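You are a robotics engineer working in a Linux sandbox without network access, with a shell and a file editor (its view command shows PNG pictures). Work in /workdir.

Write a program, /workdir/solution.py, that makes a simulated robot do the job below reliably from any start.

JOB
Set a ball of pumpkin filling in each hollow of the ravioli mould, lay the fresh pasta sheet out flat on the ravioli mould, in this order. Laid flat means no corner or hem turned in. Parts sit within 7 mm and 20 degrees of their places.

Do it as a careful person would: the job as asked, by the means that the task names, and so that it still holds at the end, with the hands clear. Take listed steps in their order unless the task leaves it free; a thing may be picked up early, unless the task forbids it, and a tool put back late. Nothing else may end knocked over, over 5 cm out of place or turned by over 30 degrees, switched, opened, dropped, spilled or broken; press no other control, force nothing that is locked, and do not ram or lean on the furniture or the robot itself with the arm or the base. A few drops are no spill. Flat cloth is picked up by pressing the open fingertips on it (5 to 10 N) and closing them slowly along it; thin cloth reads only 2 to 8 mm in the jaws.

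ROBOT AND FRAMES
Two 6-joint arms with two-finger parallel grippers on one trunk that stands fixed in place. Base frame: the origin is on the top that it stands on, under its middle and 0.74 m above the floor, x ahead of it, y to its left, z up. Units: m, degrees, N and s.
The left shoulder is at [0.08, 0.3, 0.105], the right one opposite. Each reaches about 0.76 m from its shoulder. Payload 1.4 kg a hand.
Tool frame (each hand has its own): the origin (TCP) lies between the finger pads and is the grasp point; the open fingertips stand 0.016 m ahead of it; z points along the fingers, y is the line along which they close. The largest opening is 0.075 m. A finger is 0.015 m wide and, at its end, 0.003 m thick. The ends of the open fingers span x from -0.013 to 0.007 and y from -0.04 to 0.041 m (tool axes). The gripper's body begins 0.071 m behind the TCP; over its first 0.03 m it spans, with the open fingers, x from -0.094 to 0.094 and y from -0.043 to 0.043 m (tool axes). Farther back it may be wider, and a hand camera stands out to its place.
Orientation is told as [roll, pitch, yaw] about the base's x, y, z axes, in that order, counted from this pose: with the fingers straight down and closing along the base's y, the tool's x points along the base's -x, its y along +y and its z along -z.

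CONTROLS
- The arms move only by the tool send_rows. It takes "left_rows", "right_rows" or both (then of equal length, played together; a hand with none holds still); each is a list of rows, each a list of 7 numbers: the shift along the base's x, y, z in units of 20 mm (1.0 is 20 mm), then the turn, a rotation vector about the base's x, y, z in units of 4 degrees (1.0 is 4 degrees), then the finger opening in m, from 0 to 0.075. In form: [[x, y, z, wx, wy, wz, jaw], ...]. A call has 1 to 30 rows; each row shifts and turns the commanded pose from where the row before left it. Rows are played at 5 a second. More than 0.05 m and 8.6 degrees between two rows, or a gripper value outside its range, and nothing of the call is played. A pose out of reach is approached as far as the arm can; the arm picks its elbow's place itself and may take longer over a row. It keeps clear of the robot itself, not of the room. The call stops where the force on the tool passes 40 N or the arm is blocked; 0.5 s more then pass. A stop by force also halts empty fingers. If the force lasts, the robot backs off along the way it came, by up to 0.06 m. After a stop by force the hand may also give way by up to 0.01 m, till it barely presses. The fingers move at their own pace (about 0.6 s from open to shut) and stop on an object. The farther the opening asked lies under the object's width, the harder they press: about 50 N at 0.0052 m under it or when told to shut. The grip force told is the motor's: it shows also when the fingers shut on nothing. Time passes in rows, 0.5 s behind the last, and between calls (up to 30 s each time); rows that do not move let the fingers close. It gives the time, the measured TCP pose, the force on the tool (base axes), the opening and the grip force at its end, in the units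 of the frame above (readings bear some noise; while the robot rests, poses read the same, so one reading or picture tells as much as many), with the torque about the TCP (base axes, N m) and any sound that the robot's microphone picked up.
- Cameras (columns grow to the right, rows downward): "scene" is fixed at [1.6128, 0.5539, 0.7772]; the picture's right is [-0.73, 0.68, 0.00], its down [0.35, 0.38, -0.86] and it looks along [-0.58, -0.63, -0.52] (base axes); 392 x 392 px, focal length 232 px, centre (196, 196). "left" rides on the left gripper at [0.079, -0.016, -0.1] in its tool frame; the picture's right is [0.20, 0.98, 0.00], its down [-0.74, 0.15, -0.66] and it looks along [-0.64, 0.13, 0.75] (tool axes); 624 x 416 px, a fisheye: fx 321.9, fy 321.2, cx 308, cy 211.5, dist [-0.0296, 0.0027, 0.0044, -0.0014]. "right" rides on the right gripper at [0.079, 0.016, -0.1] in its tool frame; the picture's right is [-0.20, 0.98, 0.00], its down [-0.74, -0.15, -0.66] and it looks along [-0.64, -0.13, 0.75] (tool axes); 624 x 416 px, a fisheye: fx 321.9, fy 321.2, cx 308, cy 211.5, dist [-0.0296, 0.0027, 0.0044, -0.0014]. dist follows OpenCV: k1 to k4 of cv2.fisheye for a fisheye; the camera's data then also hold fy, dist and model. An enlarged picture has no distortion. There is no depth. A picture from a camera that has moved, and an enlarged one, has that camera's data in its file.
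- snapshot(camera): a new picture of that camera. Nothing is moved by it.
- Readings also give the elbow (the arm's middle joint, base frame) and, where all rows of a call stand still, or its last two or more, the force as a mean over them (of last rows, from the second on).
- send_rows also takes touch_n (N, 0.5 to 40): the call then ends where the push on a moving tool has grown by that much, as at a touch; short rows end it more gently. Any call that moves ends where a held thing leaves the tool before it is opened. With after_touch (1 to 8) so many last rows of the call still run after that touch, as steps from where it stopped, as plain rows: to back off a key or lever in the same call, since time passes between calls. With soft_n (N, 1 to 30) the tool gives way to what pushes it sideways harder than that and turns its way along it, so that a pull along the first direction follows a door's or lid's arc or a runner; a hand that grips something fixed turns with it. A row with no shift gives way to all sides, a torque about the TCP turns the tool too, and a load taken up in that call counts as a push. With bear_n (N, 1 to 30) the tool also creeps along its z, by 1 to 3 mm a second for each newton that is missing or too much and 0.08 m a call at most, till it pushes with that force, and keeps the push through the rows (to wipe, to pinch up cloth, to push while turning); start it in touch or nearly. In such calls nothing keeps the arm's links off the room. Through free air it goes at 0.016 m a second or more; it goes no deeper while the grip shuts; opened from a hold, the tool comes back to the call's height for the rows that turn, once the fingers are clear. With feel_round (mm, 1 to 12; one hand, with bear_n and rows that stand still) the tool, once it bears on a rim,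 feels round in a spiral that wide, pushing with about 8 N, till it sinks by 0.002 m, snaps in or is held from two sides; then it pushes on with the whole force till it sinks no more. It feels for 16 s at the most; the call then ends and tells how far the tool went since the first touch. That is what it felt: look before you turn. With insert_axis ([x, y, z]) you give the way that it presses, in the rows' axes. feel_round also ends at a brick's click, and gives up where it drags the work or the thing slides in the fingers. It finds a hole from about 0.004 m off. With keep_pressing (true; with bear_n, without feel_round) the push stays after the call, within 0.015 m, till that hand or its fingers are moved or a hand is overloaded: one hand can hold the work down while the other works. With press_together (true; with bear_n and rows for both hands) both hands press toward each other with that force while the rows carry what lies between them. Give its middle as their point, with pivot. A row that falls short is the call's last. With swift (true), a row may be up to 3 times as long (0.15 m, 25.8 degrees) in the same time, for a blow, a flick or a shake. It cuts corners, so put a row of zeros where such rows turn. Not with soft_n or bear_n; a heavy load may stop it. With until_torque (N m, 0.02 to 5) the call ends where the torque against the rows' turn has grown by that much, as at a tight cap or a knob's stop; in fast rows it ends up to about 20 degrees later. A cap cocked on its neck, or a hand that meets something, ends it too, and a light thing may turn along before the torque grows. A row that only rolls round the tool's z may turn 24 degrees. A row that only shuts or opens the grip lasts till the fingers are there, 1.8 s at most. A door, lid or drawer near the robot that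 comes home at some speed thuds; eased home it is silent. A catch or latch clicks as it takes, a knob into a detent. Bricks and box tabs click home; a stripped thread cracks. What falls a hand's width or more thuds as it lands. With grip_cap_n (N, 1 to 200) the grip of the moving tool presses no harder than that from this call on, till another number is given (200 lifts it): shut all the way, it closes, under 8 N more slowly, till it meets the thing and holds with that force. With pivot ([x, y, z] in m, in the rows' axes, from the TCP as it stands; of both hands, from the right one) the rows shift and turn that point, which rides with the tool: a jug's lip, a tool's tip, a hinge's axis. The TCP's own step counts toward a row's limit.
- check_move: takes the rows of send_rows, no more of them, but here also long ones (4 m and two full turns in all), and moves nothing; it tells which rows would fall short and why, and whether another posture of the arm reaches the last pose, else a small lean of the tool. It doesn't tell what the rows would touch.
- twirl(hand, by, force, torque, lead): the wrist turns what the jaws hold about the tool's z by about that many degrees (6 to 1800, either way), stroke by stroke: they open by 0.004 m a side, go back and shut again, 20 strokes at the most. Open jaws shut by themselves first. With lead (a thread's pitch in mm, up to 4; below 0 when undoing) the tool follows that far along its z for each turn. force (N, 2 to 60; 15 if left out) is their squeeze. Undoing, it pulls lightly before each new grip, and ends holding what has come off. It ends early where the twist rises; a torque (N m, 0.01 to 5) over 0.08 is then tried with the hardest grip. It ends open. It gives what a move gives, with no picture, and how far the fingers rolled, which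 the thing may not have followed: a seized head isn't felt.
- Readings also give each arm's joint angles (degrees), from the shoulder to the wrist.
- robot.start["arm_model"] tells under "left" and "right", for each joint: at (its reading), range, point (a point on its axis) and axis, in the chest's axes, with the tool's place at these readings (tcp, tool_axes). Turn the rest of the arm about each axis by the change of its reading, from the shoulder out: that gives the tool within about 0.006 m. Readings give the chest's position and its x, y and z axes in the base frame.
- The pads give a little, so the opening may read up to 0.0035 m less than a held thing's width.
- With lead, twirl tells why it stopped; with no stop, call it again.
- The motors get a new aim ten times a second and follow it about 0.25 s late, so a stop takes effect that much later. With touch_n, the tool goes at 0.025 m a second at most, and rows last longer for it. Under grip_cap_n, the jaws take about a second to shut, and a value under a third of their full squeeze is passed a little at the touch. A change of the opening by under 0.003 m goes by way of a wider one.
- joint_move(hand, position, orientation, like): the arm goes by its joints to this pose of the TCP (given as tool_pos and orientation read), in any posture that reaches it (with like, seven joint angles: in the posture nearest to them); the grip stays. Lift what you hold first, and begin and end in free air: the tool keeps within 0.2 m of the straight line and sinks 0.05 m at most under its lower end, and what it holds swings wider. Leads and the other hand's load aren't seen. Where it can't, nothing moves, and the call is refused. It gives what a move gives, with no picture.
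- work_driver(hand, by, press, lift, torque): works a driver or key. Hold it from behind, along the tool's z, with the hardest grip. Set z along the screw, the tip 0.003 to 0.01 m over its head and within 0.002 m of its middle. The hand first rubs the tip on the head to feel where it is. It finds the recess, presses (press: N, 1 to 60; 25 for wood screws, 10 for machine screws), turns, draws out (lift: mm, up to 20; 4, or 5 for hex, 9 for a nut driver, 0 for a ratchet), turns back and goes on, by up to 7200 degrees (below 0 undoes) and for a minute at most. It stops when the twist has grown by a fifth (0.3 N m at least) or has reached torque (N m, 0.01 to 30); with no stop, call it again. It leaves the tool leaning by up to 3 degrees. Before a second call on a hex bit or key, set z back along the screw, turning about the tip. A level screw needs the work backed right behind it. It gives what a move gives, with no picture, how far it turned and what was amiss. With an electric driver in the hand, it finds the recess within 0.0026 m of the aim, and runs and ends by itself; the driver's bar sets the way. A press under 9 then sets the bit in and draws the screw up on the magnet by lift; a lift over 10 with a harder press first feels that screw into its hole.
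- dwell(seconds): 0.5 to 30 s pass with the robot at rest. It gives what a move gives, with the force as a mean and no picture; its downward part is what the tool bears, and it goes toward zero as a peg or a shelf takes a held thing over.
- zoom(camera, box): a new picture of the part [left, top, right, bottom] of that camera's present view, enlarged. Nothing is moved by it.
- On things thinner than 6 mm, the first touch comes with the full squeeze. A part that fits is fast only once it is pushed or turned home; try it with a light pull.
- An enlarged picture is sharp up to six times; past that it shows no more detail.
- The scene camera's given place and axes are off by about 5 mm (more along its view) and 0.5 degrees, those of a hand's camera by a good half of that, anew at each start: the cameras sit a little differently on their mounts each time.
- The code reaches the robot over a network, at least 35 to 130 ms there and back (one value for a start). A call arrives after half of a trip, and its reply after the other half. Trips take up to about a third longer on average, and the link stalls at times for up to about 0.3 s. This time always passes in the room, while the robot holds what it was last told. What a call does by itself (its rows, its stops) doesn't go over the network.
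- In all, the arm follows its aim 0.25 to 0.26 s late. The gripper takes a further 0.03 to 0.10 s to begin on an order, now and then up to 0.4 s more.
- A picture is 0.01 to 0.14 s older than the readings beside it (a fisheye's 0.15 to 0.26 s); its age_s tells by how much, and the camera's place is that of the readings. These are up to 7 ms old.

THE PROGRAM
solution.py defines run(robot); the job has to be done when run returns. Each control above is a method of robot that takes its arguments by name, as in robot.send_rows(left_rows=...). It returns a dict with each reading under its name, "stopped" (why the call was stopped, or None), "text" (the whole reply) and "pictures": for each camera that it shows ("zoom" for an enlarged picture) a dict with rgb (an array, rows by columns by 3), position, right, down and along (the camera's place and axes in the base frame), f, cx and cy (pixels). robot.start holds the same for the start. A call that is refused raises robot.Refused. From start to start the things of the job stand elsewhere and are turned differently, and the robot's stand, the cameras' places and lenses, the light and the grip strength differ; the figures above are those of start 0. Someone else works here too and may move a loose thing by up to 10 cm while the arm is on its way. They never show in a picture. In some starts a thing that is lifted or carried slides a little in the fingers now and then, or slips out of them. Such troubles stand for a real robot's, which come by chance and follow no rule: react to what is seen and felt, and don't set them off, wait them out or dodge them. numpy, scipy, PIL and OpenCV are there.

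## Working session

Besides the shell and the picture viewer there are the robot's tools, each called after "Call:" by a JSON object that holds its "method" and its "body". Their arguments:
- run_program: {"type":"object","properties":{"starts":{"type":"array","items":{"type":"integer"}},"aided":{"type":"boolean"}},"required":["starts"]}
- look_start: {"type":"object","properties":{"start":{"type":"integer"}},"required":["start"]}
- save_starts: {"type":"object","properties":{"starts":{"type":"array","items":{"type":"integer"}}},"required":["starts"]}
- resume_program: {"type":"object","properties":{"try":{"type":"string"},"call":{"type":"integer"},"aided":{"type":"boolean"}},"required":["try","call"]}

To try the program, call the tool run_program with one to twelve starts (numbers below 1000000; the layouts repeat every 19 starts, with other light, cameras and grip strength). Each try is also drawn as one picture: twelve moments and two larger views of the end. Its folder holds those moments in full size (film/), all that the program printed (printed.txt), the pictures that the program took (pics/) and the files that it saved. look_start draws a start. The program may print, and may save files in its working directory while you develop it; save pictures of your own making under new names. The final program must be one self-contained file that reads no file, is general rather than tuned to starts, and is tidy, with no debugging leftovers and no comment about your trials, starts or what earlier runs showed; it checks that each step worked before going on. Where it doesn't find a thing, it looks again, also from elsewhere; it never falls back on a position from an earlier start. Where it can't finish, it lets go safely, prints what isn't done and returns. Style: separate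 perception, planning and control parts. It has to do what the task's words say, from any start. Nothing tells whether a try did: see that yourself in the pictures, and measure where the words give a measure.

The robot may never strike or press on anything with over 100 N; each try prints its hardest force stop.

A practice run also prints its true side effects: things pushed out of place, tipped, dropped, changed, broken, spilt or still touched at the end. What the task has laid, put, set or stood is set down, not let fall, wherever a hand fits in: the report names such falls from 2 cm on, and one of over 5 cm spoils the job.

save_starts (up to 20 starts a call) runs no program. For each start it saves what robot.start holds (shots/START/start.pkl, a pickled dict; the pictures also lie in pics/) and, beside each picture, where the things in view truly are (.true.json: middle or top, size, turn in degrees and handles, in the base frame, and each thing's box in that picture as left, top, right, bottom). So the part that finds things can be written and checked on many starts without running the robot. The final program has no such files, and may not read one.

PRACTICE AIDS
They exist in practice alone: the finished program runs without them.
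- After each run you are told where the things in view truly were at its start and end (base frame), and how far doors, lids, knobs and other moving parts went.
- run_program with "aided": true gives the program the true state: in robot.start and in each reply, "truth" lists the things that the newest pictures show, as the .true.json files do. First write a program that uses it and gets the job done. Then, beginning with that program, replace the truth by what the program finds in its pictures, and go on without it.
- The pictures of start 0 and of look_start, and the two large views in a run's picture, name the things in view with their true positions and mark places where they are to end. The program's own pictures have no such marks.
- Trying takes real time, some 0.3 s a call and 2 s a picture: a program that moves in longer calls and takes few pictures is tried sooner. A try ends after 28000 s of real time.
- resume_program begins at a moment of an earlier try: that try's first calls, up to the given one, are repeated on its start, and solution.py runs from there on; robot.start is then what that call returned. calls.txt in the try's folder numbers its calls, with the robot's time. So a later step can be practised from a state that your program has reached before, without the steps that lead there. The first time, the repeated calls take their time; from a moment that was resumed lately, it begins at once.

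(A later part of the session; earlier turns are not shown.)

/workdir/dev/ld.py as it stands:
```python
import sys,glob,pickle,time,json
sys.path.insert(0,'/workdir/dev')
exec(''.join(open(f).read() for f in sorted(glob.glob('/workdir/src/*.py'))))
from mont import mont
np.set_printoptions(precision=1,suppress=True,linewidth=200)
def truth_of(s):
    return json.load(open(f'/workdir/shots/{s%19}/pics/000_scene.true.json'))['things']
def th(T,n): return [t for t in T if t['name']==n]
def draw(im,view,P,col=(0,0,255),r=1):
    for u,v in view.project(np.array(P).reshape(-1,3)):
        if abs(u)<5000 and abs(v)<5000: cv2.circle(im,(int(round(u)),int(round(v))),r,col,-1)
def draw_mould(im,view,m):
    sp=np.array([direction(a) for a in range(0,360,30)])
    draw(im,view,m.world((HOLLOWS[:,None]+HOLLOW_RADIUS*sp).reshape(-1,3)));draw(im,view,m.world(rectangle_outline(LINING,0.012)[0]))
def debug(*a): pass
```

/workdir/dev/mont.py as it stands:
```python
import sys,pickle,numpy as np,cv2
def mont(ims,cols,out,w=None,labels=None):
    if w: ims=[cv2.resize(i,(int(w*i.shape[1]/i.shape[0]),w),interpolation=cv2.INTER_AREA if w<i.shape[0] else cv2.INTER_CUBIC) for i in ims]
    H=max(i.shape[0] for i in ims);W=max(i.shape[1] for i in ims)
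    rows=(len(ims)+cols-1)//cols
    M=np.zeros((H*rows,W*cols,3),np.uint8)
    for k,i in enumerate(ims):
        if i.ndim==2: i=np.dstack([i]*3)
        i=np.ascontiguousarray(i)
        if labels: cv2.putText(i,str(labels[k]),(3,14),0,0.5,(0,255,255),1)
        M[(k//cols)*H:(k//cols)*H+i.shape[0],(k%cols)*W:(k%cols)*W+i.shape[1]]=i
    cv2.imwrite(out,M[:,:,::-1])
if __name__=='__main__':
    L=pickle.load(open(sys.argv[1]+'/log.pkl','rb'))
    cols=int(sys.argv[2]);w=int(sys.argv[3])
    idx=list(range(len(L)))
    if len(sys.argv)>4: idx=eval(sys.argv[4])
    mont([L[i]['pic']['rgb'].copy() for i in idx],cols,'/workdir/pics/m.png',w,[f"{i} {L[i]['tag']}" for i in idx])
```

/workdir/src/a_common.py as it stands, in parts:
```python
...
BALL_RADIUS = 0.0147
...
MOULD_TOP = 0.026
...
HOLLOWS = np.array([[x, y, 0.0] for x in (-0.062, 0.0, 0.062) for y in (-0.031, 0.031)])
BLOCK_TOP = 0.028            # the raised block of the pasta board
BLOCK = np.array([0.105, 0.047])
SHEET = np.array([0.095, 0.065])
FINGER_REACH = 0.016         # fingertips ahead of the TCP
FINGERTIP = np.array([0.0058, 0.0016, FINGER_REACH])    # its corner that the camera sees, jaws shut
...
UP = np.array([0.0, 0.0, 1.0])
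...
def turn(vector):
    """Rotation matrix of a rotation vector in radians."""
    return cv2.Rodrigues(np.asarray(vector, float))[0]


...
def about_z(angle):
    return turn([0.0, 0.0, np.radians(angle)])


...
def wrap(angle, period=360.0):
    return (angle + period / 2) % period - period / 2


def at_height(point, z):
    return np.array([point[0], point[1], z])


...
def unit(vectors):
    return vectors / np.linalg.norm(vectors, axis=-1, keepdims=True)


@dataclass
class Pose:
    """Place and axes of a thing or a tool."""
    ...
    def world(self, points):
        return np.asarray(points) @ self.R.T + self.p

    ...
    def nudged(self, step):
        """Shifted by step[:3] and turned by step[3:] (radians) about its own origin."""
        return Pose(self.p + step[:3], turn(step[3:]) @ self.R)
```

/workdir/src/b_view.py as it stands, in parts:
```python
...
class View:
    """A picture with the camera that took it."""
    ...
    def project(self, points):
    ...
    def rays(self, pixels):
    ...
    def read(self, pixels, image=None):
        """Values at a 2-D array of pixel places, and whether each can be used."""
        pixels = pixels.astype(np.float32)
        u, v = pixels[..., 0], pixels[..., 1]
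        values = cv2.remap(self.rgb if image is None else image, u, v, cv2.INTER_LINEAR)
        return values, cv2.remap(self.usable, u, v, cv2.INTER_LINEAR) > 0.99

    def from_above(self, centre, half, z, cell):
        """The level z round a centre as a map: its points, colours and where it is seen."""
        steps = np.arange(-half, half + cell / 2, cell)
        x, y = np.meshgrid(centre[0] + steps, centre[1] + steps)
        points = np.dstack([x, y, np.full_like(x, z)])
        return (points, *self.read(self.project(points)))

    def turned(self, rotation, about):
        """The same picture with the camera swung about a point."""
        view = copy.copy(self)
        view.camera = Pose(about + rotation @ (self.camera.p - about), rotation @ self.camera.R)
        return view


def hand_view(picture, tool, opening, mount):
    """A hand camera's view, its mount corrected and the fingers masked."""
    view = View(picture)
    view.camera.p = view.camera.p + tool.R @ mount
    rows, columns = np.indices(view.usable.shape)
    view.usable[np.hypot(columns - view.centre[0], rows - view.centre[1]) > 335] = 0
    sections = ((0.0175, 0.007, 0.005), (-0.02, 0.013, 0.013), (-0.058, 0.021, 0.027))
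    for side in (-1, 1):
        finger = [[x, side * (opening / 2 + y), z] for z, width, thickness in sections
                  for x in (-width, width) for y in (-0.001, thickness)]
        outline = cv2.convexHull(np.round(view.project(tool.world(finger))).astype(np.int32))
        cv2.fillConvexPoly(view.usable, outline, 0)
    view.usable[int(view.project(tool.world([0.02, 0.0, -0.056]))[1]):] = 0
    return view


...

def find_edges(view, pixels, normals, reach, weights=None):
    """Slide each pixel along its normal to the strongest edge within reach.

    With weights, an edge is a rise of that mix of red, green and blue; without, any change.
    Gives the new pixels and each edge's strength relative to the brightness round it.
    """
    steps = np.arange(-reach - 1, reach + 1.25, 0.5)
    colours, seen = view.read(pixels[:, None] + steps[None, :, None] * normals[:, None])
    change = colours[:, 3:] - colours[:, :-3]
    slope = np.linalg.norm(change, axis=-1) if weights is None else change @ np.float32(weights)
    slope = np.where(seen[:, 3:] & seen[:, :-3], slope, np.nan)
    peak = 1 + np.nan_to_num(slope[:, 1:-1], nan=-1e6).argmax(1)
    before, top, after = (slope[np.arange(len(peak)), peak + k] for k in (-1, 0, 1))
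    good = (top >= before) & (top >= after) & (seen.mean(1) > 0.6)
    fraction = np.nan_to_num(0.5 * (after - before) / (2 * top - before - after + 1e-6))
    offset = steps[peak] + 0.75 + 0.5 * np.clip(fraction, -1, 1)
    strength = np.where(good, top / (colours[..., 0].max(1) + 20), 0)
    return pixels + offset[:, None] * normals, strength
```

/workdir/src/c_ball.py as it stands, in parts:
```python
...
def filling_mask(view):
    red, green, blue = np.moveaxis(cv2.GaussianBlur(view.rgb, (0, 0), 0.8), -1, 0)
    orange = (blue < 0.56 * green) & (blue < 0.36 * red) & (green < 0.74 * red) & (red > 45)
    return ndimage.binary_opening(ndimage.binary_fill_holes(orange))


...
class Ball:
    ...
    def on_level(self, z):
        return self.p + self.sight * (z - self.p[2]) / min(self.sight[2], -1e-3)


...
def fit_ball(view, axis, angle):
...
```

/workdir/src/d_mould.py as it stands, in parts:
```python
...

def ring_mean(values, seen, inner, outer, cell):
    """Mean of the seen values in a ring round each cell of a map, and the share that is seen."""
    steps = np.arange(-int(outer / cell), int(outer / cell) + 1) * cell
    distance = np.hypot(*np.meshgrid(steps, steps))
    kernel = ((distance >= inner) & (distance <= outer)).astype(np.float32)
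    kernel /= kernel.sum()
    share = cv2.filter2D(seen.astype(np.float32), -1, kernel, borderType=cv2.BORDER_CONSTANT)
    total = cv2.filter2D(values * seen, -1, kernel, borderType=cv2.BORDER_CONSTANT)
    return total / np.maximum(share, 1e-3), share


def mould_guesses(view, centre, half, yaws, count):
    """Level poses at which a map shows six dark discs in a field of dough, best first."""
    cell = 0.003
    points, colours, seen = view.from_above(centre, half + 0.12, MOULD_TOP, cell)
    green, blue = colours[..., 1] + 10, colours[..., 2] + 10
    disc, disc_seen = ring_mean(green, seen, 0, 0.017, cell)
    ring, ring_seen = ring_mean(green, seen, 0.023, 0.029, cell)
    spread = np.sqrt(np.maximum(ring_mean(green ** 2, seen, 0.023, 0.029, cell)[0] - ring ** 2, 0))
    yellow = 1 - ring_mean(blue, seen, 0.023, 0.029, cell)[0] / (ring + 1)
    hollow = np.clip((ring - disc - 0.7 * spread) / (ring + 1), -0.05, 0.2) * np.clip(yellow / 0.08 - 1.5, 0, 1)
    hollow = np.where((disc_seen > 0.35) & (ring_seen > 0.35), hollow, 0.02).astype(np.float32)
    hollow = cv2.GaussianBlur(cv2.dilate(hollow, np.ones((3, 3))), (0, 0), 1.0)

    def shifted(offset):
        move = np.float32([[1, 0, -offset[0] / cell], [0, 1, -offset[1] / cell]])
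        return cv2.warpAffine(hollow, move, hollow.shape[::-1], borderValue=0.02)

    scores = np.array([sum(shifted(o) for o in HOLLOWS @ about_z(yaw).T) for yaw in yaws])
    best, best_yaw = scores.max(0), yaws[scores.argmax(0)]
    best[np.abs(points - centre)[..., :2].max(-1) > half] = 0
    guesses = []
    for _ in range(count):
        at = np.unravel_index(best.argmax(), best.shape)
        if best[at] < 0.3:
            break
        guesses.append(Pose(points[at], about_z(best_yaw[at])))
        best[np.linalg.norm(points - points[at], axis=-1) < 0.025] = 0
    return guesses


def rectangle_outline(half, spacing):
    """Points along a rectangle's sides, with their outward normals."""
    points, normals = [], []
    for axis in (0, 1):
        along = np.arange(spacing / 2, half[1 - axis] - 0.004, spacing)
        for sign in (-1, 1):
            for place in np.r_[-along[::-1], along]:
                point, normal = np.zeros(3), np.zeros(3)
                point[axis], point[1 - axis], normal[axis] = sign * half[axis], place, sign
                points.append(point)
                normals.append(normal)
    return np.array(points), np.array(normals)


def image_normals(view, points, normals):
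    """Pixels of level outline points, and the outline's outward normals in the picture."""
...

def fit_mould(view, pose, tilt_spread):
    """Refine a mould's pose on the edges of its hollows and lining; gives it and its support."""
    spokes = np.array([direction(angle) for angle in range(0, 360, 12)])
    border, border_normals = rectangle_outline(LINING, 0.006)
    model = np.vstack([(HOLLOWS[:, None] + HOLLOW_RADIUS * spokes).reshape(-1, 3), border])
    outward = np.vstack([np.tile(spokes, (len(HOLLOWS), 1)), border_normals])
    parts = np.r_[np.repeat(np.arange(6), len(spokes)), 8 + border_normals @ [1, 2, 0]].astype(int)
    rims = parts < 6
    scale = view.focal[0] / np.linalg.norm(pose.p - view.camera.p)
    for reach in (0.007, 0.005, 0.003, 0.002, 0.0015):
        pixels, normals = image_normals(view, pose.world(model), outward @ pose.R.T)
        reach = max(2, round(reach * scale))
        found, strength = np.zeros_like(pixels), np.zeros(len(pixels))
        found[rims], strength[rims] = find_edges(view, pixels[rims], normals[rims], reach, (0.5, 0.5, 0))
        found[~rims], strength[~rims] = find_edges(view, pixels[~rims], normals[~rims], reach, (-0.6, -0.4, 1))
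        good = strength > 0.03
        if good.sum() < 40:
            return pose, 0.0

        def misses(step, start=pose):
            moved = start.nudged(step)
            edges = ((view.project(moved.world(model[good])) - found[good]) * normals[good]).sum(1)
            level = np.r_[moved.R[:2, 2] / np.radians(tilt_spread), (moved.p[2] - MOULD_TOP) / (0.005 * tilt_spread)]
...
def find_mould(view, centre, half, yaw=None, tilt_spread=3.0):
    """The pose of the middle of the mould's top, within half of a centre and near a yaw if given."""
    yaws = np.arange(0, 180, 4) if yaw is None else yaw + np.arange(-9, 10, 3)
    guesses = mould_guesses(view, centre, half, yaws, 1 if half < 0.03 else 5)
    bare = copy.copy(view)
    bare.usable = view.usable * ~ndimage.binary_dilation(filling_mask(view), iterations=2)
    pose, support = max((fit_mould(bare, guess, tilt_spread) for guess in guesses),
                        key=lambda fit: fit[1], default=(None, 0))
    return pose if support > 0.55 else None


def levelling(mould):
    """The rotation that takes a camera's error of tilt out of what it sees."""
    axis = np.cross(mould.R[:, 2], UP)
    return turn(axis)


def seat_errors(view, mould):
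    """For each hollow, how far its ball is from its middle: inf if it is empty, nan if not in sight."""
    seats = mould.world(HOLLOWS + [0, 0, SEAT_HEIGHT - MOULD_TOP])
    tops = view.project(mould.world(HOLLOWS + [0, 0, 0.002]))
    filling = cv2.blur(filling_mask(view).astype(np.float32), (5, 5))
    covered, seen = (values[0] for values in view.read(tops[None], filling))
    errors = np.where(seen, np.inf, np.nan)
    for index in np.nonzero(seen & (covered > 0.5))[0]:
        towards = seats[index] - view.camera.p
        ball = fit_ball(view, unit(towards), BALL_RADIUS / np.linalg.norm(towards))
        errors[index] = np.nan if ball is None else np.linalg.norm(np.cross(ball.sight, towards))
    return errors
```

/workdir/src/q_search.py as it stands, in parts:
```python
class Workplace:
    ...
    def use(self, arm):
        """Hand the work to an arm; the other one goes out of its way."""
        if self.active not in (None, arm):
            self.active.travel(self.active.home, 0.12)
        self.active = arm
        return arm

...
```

```bash
cd /workdir && cp -r src dev/src_v1 && python3 - <<'E'
import re
def sub(f,a,b,n=1):
    s=open(f).read();assert a in s,(f,a);open(f,'w').write(s.replace(a,b,n))
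sub('src/a_common.py','''BLOCK_TOP = 0.028            # the raised block of the pasta board
BLOCK = np.array([0.105, 0.047])
SHEET = np.array([0.095, 0.065])
''','''MOULD = np.array([0.1, 0.07])
PLATE = np.array([0.115, 0.075])           # the pasta board is a plate with a raised block on it
PLATE_TOP = 0.008
BLOCK = np.array([0.105, 0.047])
BLOCK_TOP = 0.028
SHEET = np.array([0.095, 0.065])
SHEET_THICKNESS = 0.0014
''')
sub('src/a_common.py','''@dataclass
class Pose:''','''def outside(points, half):
    """How far points lie outside a rectangle round the origin; below zero inside it."""
    beyond = np.abs(np.asarray(points)[..., :2]) - half
    return np.linalg.norm(np.maximum(beyond, 0), axis=-1) + np.minimum(beyond.max(-1), 0)


def grid(half, spacing):
    """Level points all over a rectangle round the origin."""
    x, y = (np.arange(-int(h / spacing), int(h / spacing) + 1) * spacing for h in half)
    return np.array([[a, b, 0.0] for a in x for b in y])


@dataclass
class Pose:''')
sub('src/a_common.py','''        return Pose(self.p + step[:3], turn(step[3:]) @ self.R)
''','''        return Pose(self.p + step[:3], turn(step[3:]) @ self.R)

    def slid(self, step):
        """Shifted by step[:2] on its level and turned by step[2] (radians) about the upright."""
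        return self.nudged(np.array([step[0], step[1], 0.0, 0.0, 0.0, step[2]]))

    def shifted(self, offset):
        return Pose(self.p + offset, self.R)

    def facing(self, yaw):
        """The same pose of a thing that is alike end for end, its x axis nearer to a yaw."""
        return self if abs(wrap(self.yaw - yaw)) <= 90 else Pose(self.p, self.R @ about_z(180))
''')
sub('src/b_view.py','''    def turned(self, rotation, about):
        """The same picture with the camera swung about a point."""
        view = copy.copy(self)
        view.camera = Pose(about + rotation @ (self.camera.p - about), rotation @ self.camera.R)
        return view


def hand_view(picture, tool, opening, mount):
    """A hand camera's view, its mount corrected and the fingers masked."""
    view = View(picture)
    view.camera.p = view.camera.p + tool.R @ mount
''','''    def without(self, mask):
        """The same view with some pixels left out of use."""
        view = copy.copy(self)
        view.usable = self.usable * ~mask
        return view

    def covered_by(self, points):
        """The pixels inside the convex outline of some points."""
        mask = np.zeros(self.usable.shape, np.uint8)
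        pixels = np.round(np.clip(self.project(points), -5000, 5000)).astype(np.int32)
        cv2.fillConvexPoly(mask, cv2.convexHull(pixels), 1)
        return mask > 0


def hand_view(picture, read_tool, tool, opening, mount):
    """A hand camera's view as from the true tool pose, its mount corrected and the fingers masked."""
    view = View(picture)
    view.camera = Pose(tool.world(read_tool.local(view.camera.p) + mount), tool.R @ read_tool.R.T @ view.camera.R)
''')
sub('src/b_view.py','''        outline = cv2.convexHull(np.round(view.project(tool.world(finger))).astype(np.int32))
        cv2.fillConvexPoly(view.usable, outline, 0)
''','''        view.usable[view.covered_by(tool.world(finger))] = 0
''')
sub('src/b_view.py','''def find_edges(view, pixels, normals, reach, weights=None):
    """Slide each pixel along its normal to the strongest edge within reach.

    With weights, an edge is a rise of that mix of red, green and blue; without, any change.
    Gives the new pixels and each edge's strength relative to the brightness round it.
    """
    steps = np.arange(-reach - 1, reach + 1.25, 0.5)
    colours, seen = view.read(pixels[:, None] + steps[None, :, None] * normals[:, None])
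    change = colours[:, 3:] - colours[:, :-3]
    slope = np.linalg.norm(change, axis=-1) if weights is None else change @ np.float32(weights)
''','''def find_edges(view, pixels, normals, reach, image=None):
    """Slide each pixel along its normal to the strongest edge within reach.

    With an image, an edge is a rise in it; without, any change of colour.
    Gives the new pixels and each edge's strength.
    """
    steps = np.arange(-reach - 1, reach + 1.25, 0.5)
    values, seen = view.read(pixels[:, None] + steps[None, :, None] * normals[:, None], image)
    slope = values[:, 3:] - values[:, :-3]
    if image is None:
        slope = np.linalg.norm(slope, axis=-1) / (values[..., 0].max(1, keepdims=True) + 20)
''')
sub('src/b_view.py','''    strength = np.where(good, top / (colours[..., 0].max(1) + 20), 0)
    return pixels + offset[:, None] * normals, strength
''','''    return pixels + offset[:, None] * normals, np.where(good, top, 0)
''')
sub('src/d_mould.py','''    scale = view.focal[0] / np.linalg.norm(pose.p - view.camera.p)
''','''    scale = view.focal[0] / np.linalg.norm(pose.p - view.camera.p)
    around = cv2.dilate(view.rgb[..., 0], np.ones((9, 9)))
    around = cv2.GaussianBlur(around, (0, 0), 6) + 20
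    light, grey = (view.rgb @ np.float32(mix) / around for mix in ((0.5, 0.5, 0), (-0.6, -0.4, 1)))
''')
sub('src/d_mould.py','reach, (0.5, 0.5, 0))','reach, light)')
sub('src/d_mould.py','reach, (-0.6, -0.4, 1))','reach, grey)')
sub('src/d_mould.py','''    bare = copy.copy(view)
    bare.usable = view.usable * ~ndimage.binary_dilation(filling_mask(view), iterations=2)
''','''    bare = view.without(ndimage.binary_dilation(filling_mask(view), iterations=2))
''')
sub('src/d_mould.py','''def levelling(mould):
    """The rotation that takes a camera's error of tilt out of what it sees."""
    axis = np.cross(mould.R[:, 2], UP)
    return turn(axis)


''','')
s=open('src/d_mould.py').read()
s=s[:s.index('def seat_errors')]+'''def filled_hollows(view, mould):
    """For each hollow, whether a ball is seen in it, and whether the hollow is in sight."""
    tops = view.project(mould.world(HOLLOWS + [0, 0, 0.002]))
    filling = cv2.blur(filling_mask(view).astype(np.float32), (5, 5))
    covered, seen = (values[0] for values in view.read(tops[None], filling))
    return covered > 0.5, seen

'''
open('src/d_mould.py','w').write(s)
s=open('src/c_ball.py').read()
s=s.rstrip('\n')+'''


def ball_near(view, point):
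    """The ball whose middle is expected near a point, or None."""
    towards = point - view.camera.p
    ball = fit_ball(view, unit(towards), BALL_RADIUS / np.linalg.norm(towards))
    return ball if ball is not None and np.linalg.norm(ball.p - point) < 0.014 else None

'''
open('src/c_ball.py','w').write(s)
E
cat > src/e_sheet.py <<'E'

# -------------------------------------------------------- sheet and board

@dataclass
class Support:
    """A raised level top that the sheet can lie on."""
    pose: Pose
    half: np.ndarray

    def overhang(self, points):
        return outside(self.pose.local(points), self.half)

    def outward(self, points):
        local = self.pose.local(points)
        beyond = np.sign(local) * np.maximum(np.abs(local) - np.r_[self.half, np.inf], 0)
        return unit(beyond + [1e-9, 0, 0]) @ self.pose.R.T


def drape(points, supports):
    """Where points of a flat sheet come to lie when it hangs from its supports down to the table."""
    overhangs = [0.0, 0.015, 0.025, 0.032, 0.043, 0.06]
    sag = [0.0, 0.02, 0.18, 0.43, 0.93, 1.0]
    pull = [0.0, 0.0, 0.0005, 0.002, 0.006, 0.007]
    result = points * [1, 1, 0]
    for support in supports:
        overhang = support.overhang(points)
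        hung = points - support.outward(points) * np.interp(overhang, overhangs, pull)[:, None]
        hung[:, 2] = SHEET_THICKNESS + support.pose.p[2] * (1 - np.interp(overhang, overhangs, sag))
        result = np.where(hung[:, 2:] > result[:, 2:], hung, result)
    return result


def tints(view):
    """How red and how yellow each pixel is, whatever its brightness."""
    red, green, blue = np.moveaxis(np.log(cv2.GaussianBlur(view.rgb, (0, 0), 0.9) + 4), -1, 0)
    return red - green, green - blue


def dough_image(view):
    """High on pasta, lower on the table and lowest on the board and the filling."""
    redness, yellowness = tints(view)
    return np.minimum(yellowness, 0.55) - 2.5 * np.clip(redness - 0.25, 0, 0.08 + 0.1 * (yellowness > 0.55)
                                                        ).astype(np.float32)


def board_mask(view):
    redness, yellowness = tints(view)
    green = view.rgb[..., 1]
    wood = (redness > 0.25) & (yellowness < 0.55) & (green > 14) & (green < 0.7 * np.percentile(green, 90))
    return ndimage.binary_closing(ndimage.binary_opening(wood, iterations=2), iterations=2)


def band_mean(values, seen, centre, half, yaw, cell):
    """Mean of the seen values in a turned rectangle beside each cell of a map, and the share that is seen."""
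    steps = np.arange(-int(0.15 / cell), int(0.15 / cell) + 1) * cell
    cells = np.dstack([*np.meshgrid(steps, steps), np.zeros((len(steps),) * 2)]) @ about_z(yaw)
    return window_mean(values, seen, outside(cells[..., :2] - centre, half) < 0)


def sheet_guesses(view, dough, centre, half, count):
    """Flat poses at which a map shows a patch of dough of the sheet's size, best first."""
    cell, band = 0.005, 0.009
    points, _, seen = view.from_above(centre, half + 0.14, 0.02, cell)
    values = view.read(view.project(points), dough)[0]
    yaws, scores = np.arange(0, 180, 7.5), []
    for yaw in yaws:
        core, core_seen = band_mean(values, seen, np.zeros(2), SHEET - 0.01, yaw, cell)
        score = np.where((core_seen > 0.4) & (core > 0.24), 0.0, -1.0)
        for normal in np.array([[1, 0], [-1, 0], [0, 1], [0, -1]]):
            size = np.where(normal, band, SHEET - 0.005)
            (inner, inner_seen), (outer, outer_seen) = (
                band_mean(values, seen, normal * (SHEET + side * (band + 0.002)), size, yaw, cell) for side in (-1, 1))
            step = np.minimum(inner, core + 0.02) - outer
            score += np.where(np.minimum(inner_seen, outer_seen) > 0.3, np.clip(step, -0.05, 0.14), 0.03)
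        scores.append(score)
    return best_poses(np.array(scores), yaws, points, centre, half, 0.2, count)


def fit_sheet(view, dough, pose, supports, focus=None):
    """Refine a sheet's flat pose on its outline, above all near a focus; gives it and its support."""
    model, outward = rectangle_outline(SHEET, 0.004)
    sides = (outward @ [1, 2, 0]).astype(int)
    scale = view.focal[0] / np.linalg.norm(pose.p - view.camera.p)
    for reach in (0.016, 0.01, 0.006, 0.004):
        points = drape(pose.world(model), supports)
        pixels, normals = image_normals(view, points, outward @ pose.R.T)
        found, strength = find_edges(view, pixels, normals, max(2, round(reach * scale)), -dough)
        good = strength > 0.015
        if good.sum() < 25:
            return pose, 0.0
        hit = view.on_level(found, points[:, 2])
        trust = np.clip(-view.rays(found)[:, 2], 0.2, 1) * np.where(points[:, 2] > 0.026, 1, 0.5)
        if focus is not None:
            trust = trust * (0.15 + 1 / (1 + (np.linalg.norm(points - focus, axis=1) / 0.05) ** 4))
        flat = hit + pose.world(model) - points

        def misses(step, start=pose):
            return ((start.slid(step).local(flat) - model) * outward).sum(1)

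        fit = least_squares(lambda step: np.r_[(misses(step) * trust)[good], 0.05 * step[:2], 0.005 * step[2]],
                            np.zeros(3), loss='cauchy', f_scale=0.1 * reach + 0.0003, x_scale=[0.001, 0.001, 0.01])
        pose = pose.slid(fit.x)
    agrees = good & (np.abs(misses(fit.x)) < 0.0045)
    seen = view.read(pixels[None])[1][0]
    shares = [agrees[seen & (sides == side)].mean() for side in np.unique(sides) if (seen & (sides == side)).sum() > 7]
    return pose, float(np.mean(shares) - 0.05 * (4 - len(shares))) if len(shares) > 1 else 0.0


def fit_board(view, sheet, near=None):
    """The top of the block of the board under or beside a sheet, from the board's silhouette; or None."""
    wood = board_mask(view) & (view.usable > 0)
    rows, columns = np.indices(wood.shape)
    pixels = np.dstack([columns, rows]).astype(float)
    middle = sheet.p if near is None else near.p
    distance = np.linalg.norm((view.on_level(pixels, 0.015) - middle)[..., :2], axis=-1)
    labels, count = ndimage.label(wood & (distance < 0.26))
    wood = np.isin(labels, [k for k in range(1, count + 1)
                            if distance[labels == k].min() < 0.13 and (labels == k).sum() > 30])
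    border = wood & ~ndimage.binary_erosion(wood)
    if border.sum() < 40:
        return None
    every = max(1, border.sum() // 350)
    hidden = ndimage.binary_dilation(view.usable == 0, iterations=4, border_value=1)
    hidden |= view.covered_by(sheet.world(grid(SHEET + 0.008, 0.004)))
    free = ~hidden[border][::every]
    crossings = [(view.on_level(pixels[border][::every], z), half)
                 for z, half in ((0.0, PLATE), (PLATE_TOP, PLATE), (BLOCK_TOP - 0.001, BLOCK))]
    if free.sum() < 20:
        return None

    def misses(step, start):
        board = start.slid(step)
        beyond = np.min([outside(board.local(points), half) for points, half in crossings], 0)
        return np.where(free, beyond, np.maximum(beyond, 0))

    centre = at_height((crossings[1][0].mean(0) + sheet.p) / 2, BLOCK_TOP)
    starts = [near] if near is not None else [Pose(centre, about_z(yaw)) for yaw in range(0, 180, 20)]
    fits = []
    for board in starts:
        for tolerance in (0.01, 0.002):
            fit = least_squares(misses, np.zeros(3), loss='soft_l1' if tolerance > 0.005 else 'cauchy',
                                f_scale=tolerance, x_scale=[0.001, 0.001, 0.01], args=(board,), max_nfev=30)
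            board = board.slid(fit.x)
        fits.append((fit.cost, np.mean(np.abs(fit.fun[free]) < 0.005), board))
    _, agreeing, board = min(fits, key=lambda fit: fit[0])
    return board if agreeing > 0.6 else None


def find_sheet(view, centre, half, mould):
    """The flat pose of a sheet that is not on the mould, with its board's pose or None; None if there is no sheet."""
    view = view.without(view.covered_by(mould.world(grid(MOULD, 0.005))))
    dough = dough_image(view)
    results = []
    for guess in sheet_guesses(view, dough, centre, half, 3):
        guess = fit_sheet(view, dough, guess, [Support(guess, SHEET + 0.1)])[0]
        board = fit_board(view, guess)
        sheet, support = fit_sheet(view, dough, guess, supports_of(board, mould))
        results.append((support + 0.1 * (board is not None), sheet, board))
        if support > 0.8:
            break
    support, sheet, board = max(results, key=lambda result: result[0], default=(0, None, None))
    return (sheet, board) if support > 0.6 else None


def supports_of(board, mould):
    return [Support(mould, MOULD)] + ([] if board is None else [Support(board, BLOCK)])

E
python3 - <<'E'
def sub(f,a,b,n=1):
    s=open(f).read();assert a in s,(f,a);open(f,'w').write(s.replace(a,b,n))
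f='/workdir/src/d_mould.py'
s=open(f).read()
a=s.index('def ring_mean');b=s.index('def mould_guesses')
s=s[:a]+'''def ring_mean(values, seen, inner, outer, cell):
    """Mean of the seen values in a ring round each cell of a map, and the share that is seen."""
    steps = np.arange(-int(outer / cell), int(outer / cell) + 1) * cell
    distance = np.hypot(*np.meshgrid(steps, steps))
    return window_mean(values, seen, (distance >= inner) & (distance <= outer))


'''+s[b:]
a=s.index('    best, best_yaw = scores.max(0)');b=s.index('def rectangle_outline')
s=s[:a]+'''    return best_poses(scores, yaws, points, centre, half, 0.3, count)


'''+s[b:]
a=s.index('def rectangle_outline');b=s.index('def fit_mould')
shared=s[a:b];s=s[:a]+s[b:]
open(f,'w').write(s)
f='/workdir/src/b_view.py'
s=open(f).read().rstrip('\n')+'\n\n\n'+shared+'''def window_mean(values, seen, window):
    """Mean of the seen values in a window round each cell of a map, and the share that is seen."""
    kernel = (window / window.sum()).astype(np.float32)
    share = cv2.filter2D(seen.astype(np.float32), -1, kernel, borderType=cv2.BORDER_CONSTANT)
    total = cv2.filter2D(values * seen, -1, kernel, borderType=cv2.BORDER_CONSTANT)
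    return total / np.maximum(share, 1e-3), share


def best_poses(scores, yaws, points, centre, half, least, count):
    """The level poses at the peaks of maps of scores, one map for each yaw; best first."""
    best, best_yaw = scores.max(0), yaws[scores.argmax(0)]
    best[np.abs(points - centre)[..., :2].max(-1) > half] = 0
    poses = []
    while len(poses) < count and best.max() >= least:
        at = np.unravel_index(best.argmax(), best.shape)
        poses.append(Pose(points[at], about_z(best_yaw[at])))
        best[np.linalg.norm(points - points[at], axis=-1) < 0.025] = 0
    return poses

'''
open(f,'w').write(s)
E
cat >> dev/ld.py <<'E'
def hv(e,mt=np.zeros(3)):
    if e['cam']=='scene': return View(e['pic'])
    t=Pose(e['p'],e['R']);return hand_view(e['pic'],t,e.get('true',t) if not isinstance(e.get('true'),np.ndarray) else Pose(e['p'],e['true']),e['w'],e.get('mount',mt))
def load(run): return pickle.load(open(glob.glob(f'/workdir/runs/{run}*/log.pkl')[0] if not run[-1].isdigit() else f'/workdir/runs/{run}/log.pkl','rb'))
def tpose(t,z): return Pose(at_height(t['centre'],z),about_z(t['yaw']))
E
cat > /tmp/t.py <<'E'
exec(open('/workdir/dev/ld.py').read())
ims=[];lab=[]
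for run,s,i in [(f'008_start{s}',s,i) for i in (9,12) for s in (1,8,12,14,6,13)]:
    e=load(run)[i];v=hv(e);T=truth_of(s);m=tpose(th(T,'ravioli mould')[0],MOULD_TOP);b=tpose(th(T,'pasta board')[0],BLOCK_TOP)
    sc=np.array(th(T,'fresh pasta sheet')[0]['centre'])
    t=time.time();r=find_sheet(v,np.array([0.35,0,0]) if i==12 else sc,0.6 if i==12 else 0.12,m);t=time.time()-t
    im=e['pic']['rgb'].copy()
    if r:
        sh,bd=r
        draw(im,v,drape(sh.world(rectangle_outline(SHEET,0.008)[0]),supports_of(bd,m)))
        if bd: draw(im,v,bd.world(rectangle_outline(BLOCK,0.008)[0]),(0,255,0));draw(im,v,bd.world(rectangle_outline(PLATE,0.008)[0]-[0,0,0.02]),(255,0,255))
        print(s,i,'%.2fs'%t,'sheet',(sh.p-sc)[:2]*1000,round(sh.yaw%180,1),'board',None if bd is None else ((bd.p-b.p)[:2]*1000,round(wrap(bd.yaw-b.yaw,180),1)))
    else: print(s,i,None)
    ims.append(im[:330,80:540] if i==9 else im);lab.append(f'{s}')
mont(ims,4,'/workdir/pics/m.png',340,lab)
E
python3 /tmp/t.py
```

```text
1 9 2.34s sheet [ -6.7 -36.6] 90.9 board (array([ -1.4, -23.9]), 2.9)
8 9 2.14s sheet [10.1 -7.1] 42.6 board (array([14.5, -1.8]), -3.7)
12 9 2.11s sheet [ 4.8 -3.3] 51.3 board (array([ 2.3, -7. ]), 3.2)
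14 9 None
6 9 1.98s sheet [-9.5  1.8] 41.2 board (array([-5.2, -4.9]), -3.3)
13 9 2.41s sheet [-6.9 -2.1] 46.5 board (array([-9.5,  3.3]), 0.7)
1 12 3.14s sheet [-23.2 -17.9] 91.2 board (array([-21.8, -19.2]), 0.1)
8 12 3.17s sheet [ 9.8 -2.7] 45.1 board (array([ 9. , -3.1]), -0.4)
12 12 3.11s sheet [  0.6 -19.3] 43.8 board (array([ -0.5, -19.5]), 0.5)
14 12 2.66s sheet [1.5 6.5] 90.2 board (array([ 0.8, 12.2]), 0.4)
6 12 3.33s sheet [-5.7 12.4] 46.0 board (array([-5.7, 14.5]), -0.7)
13 12 2.62s sheet [-3.  -4.3] 45.0 board (array([-5.5, -4.6]), 0.2)
```

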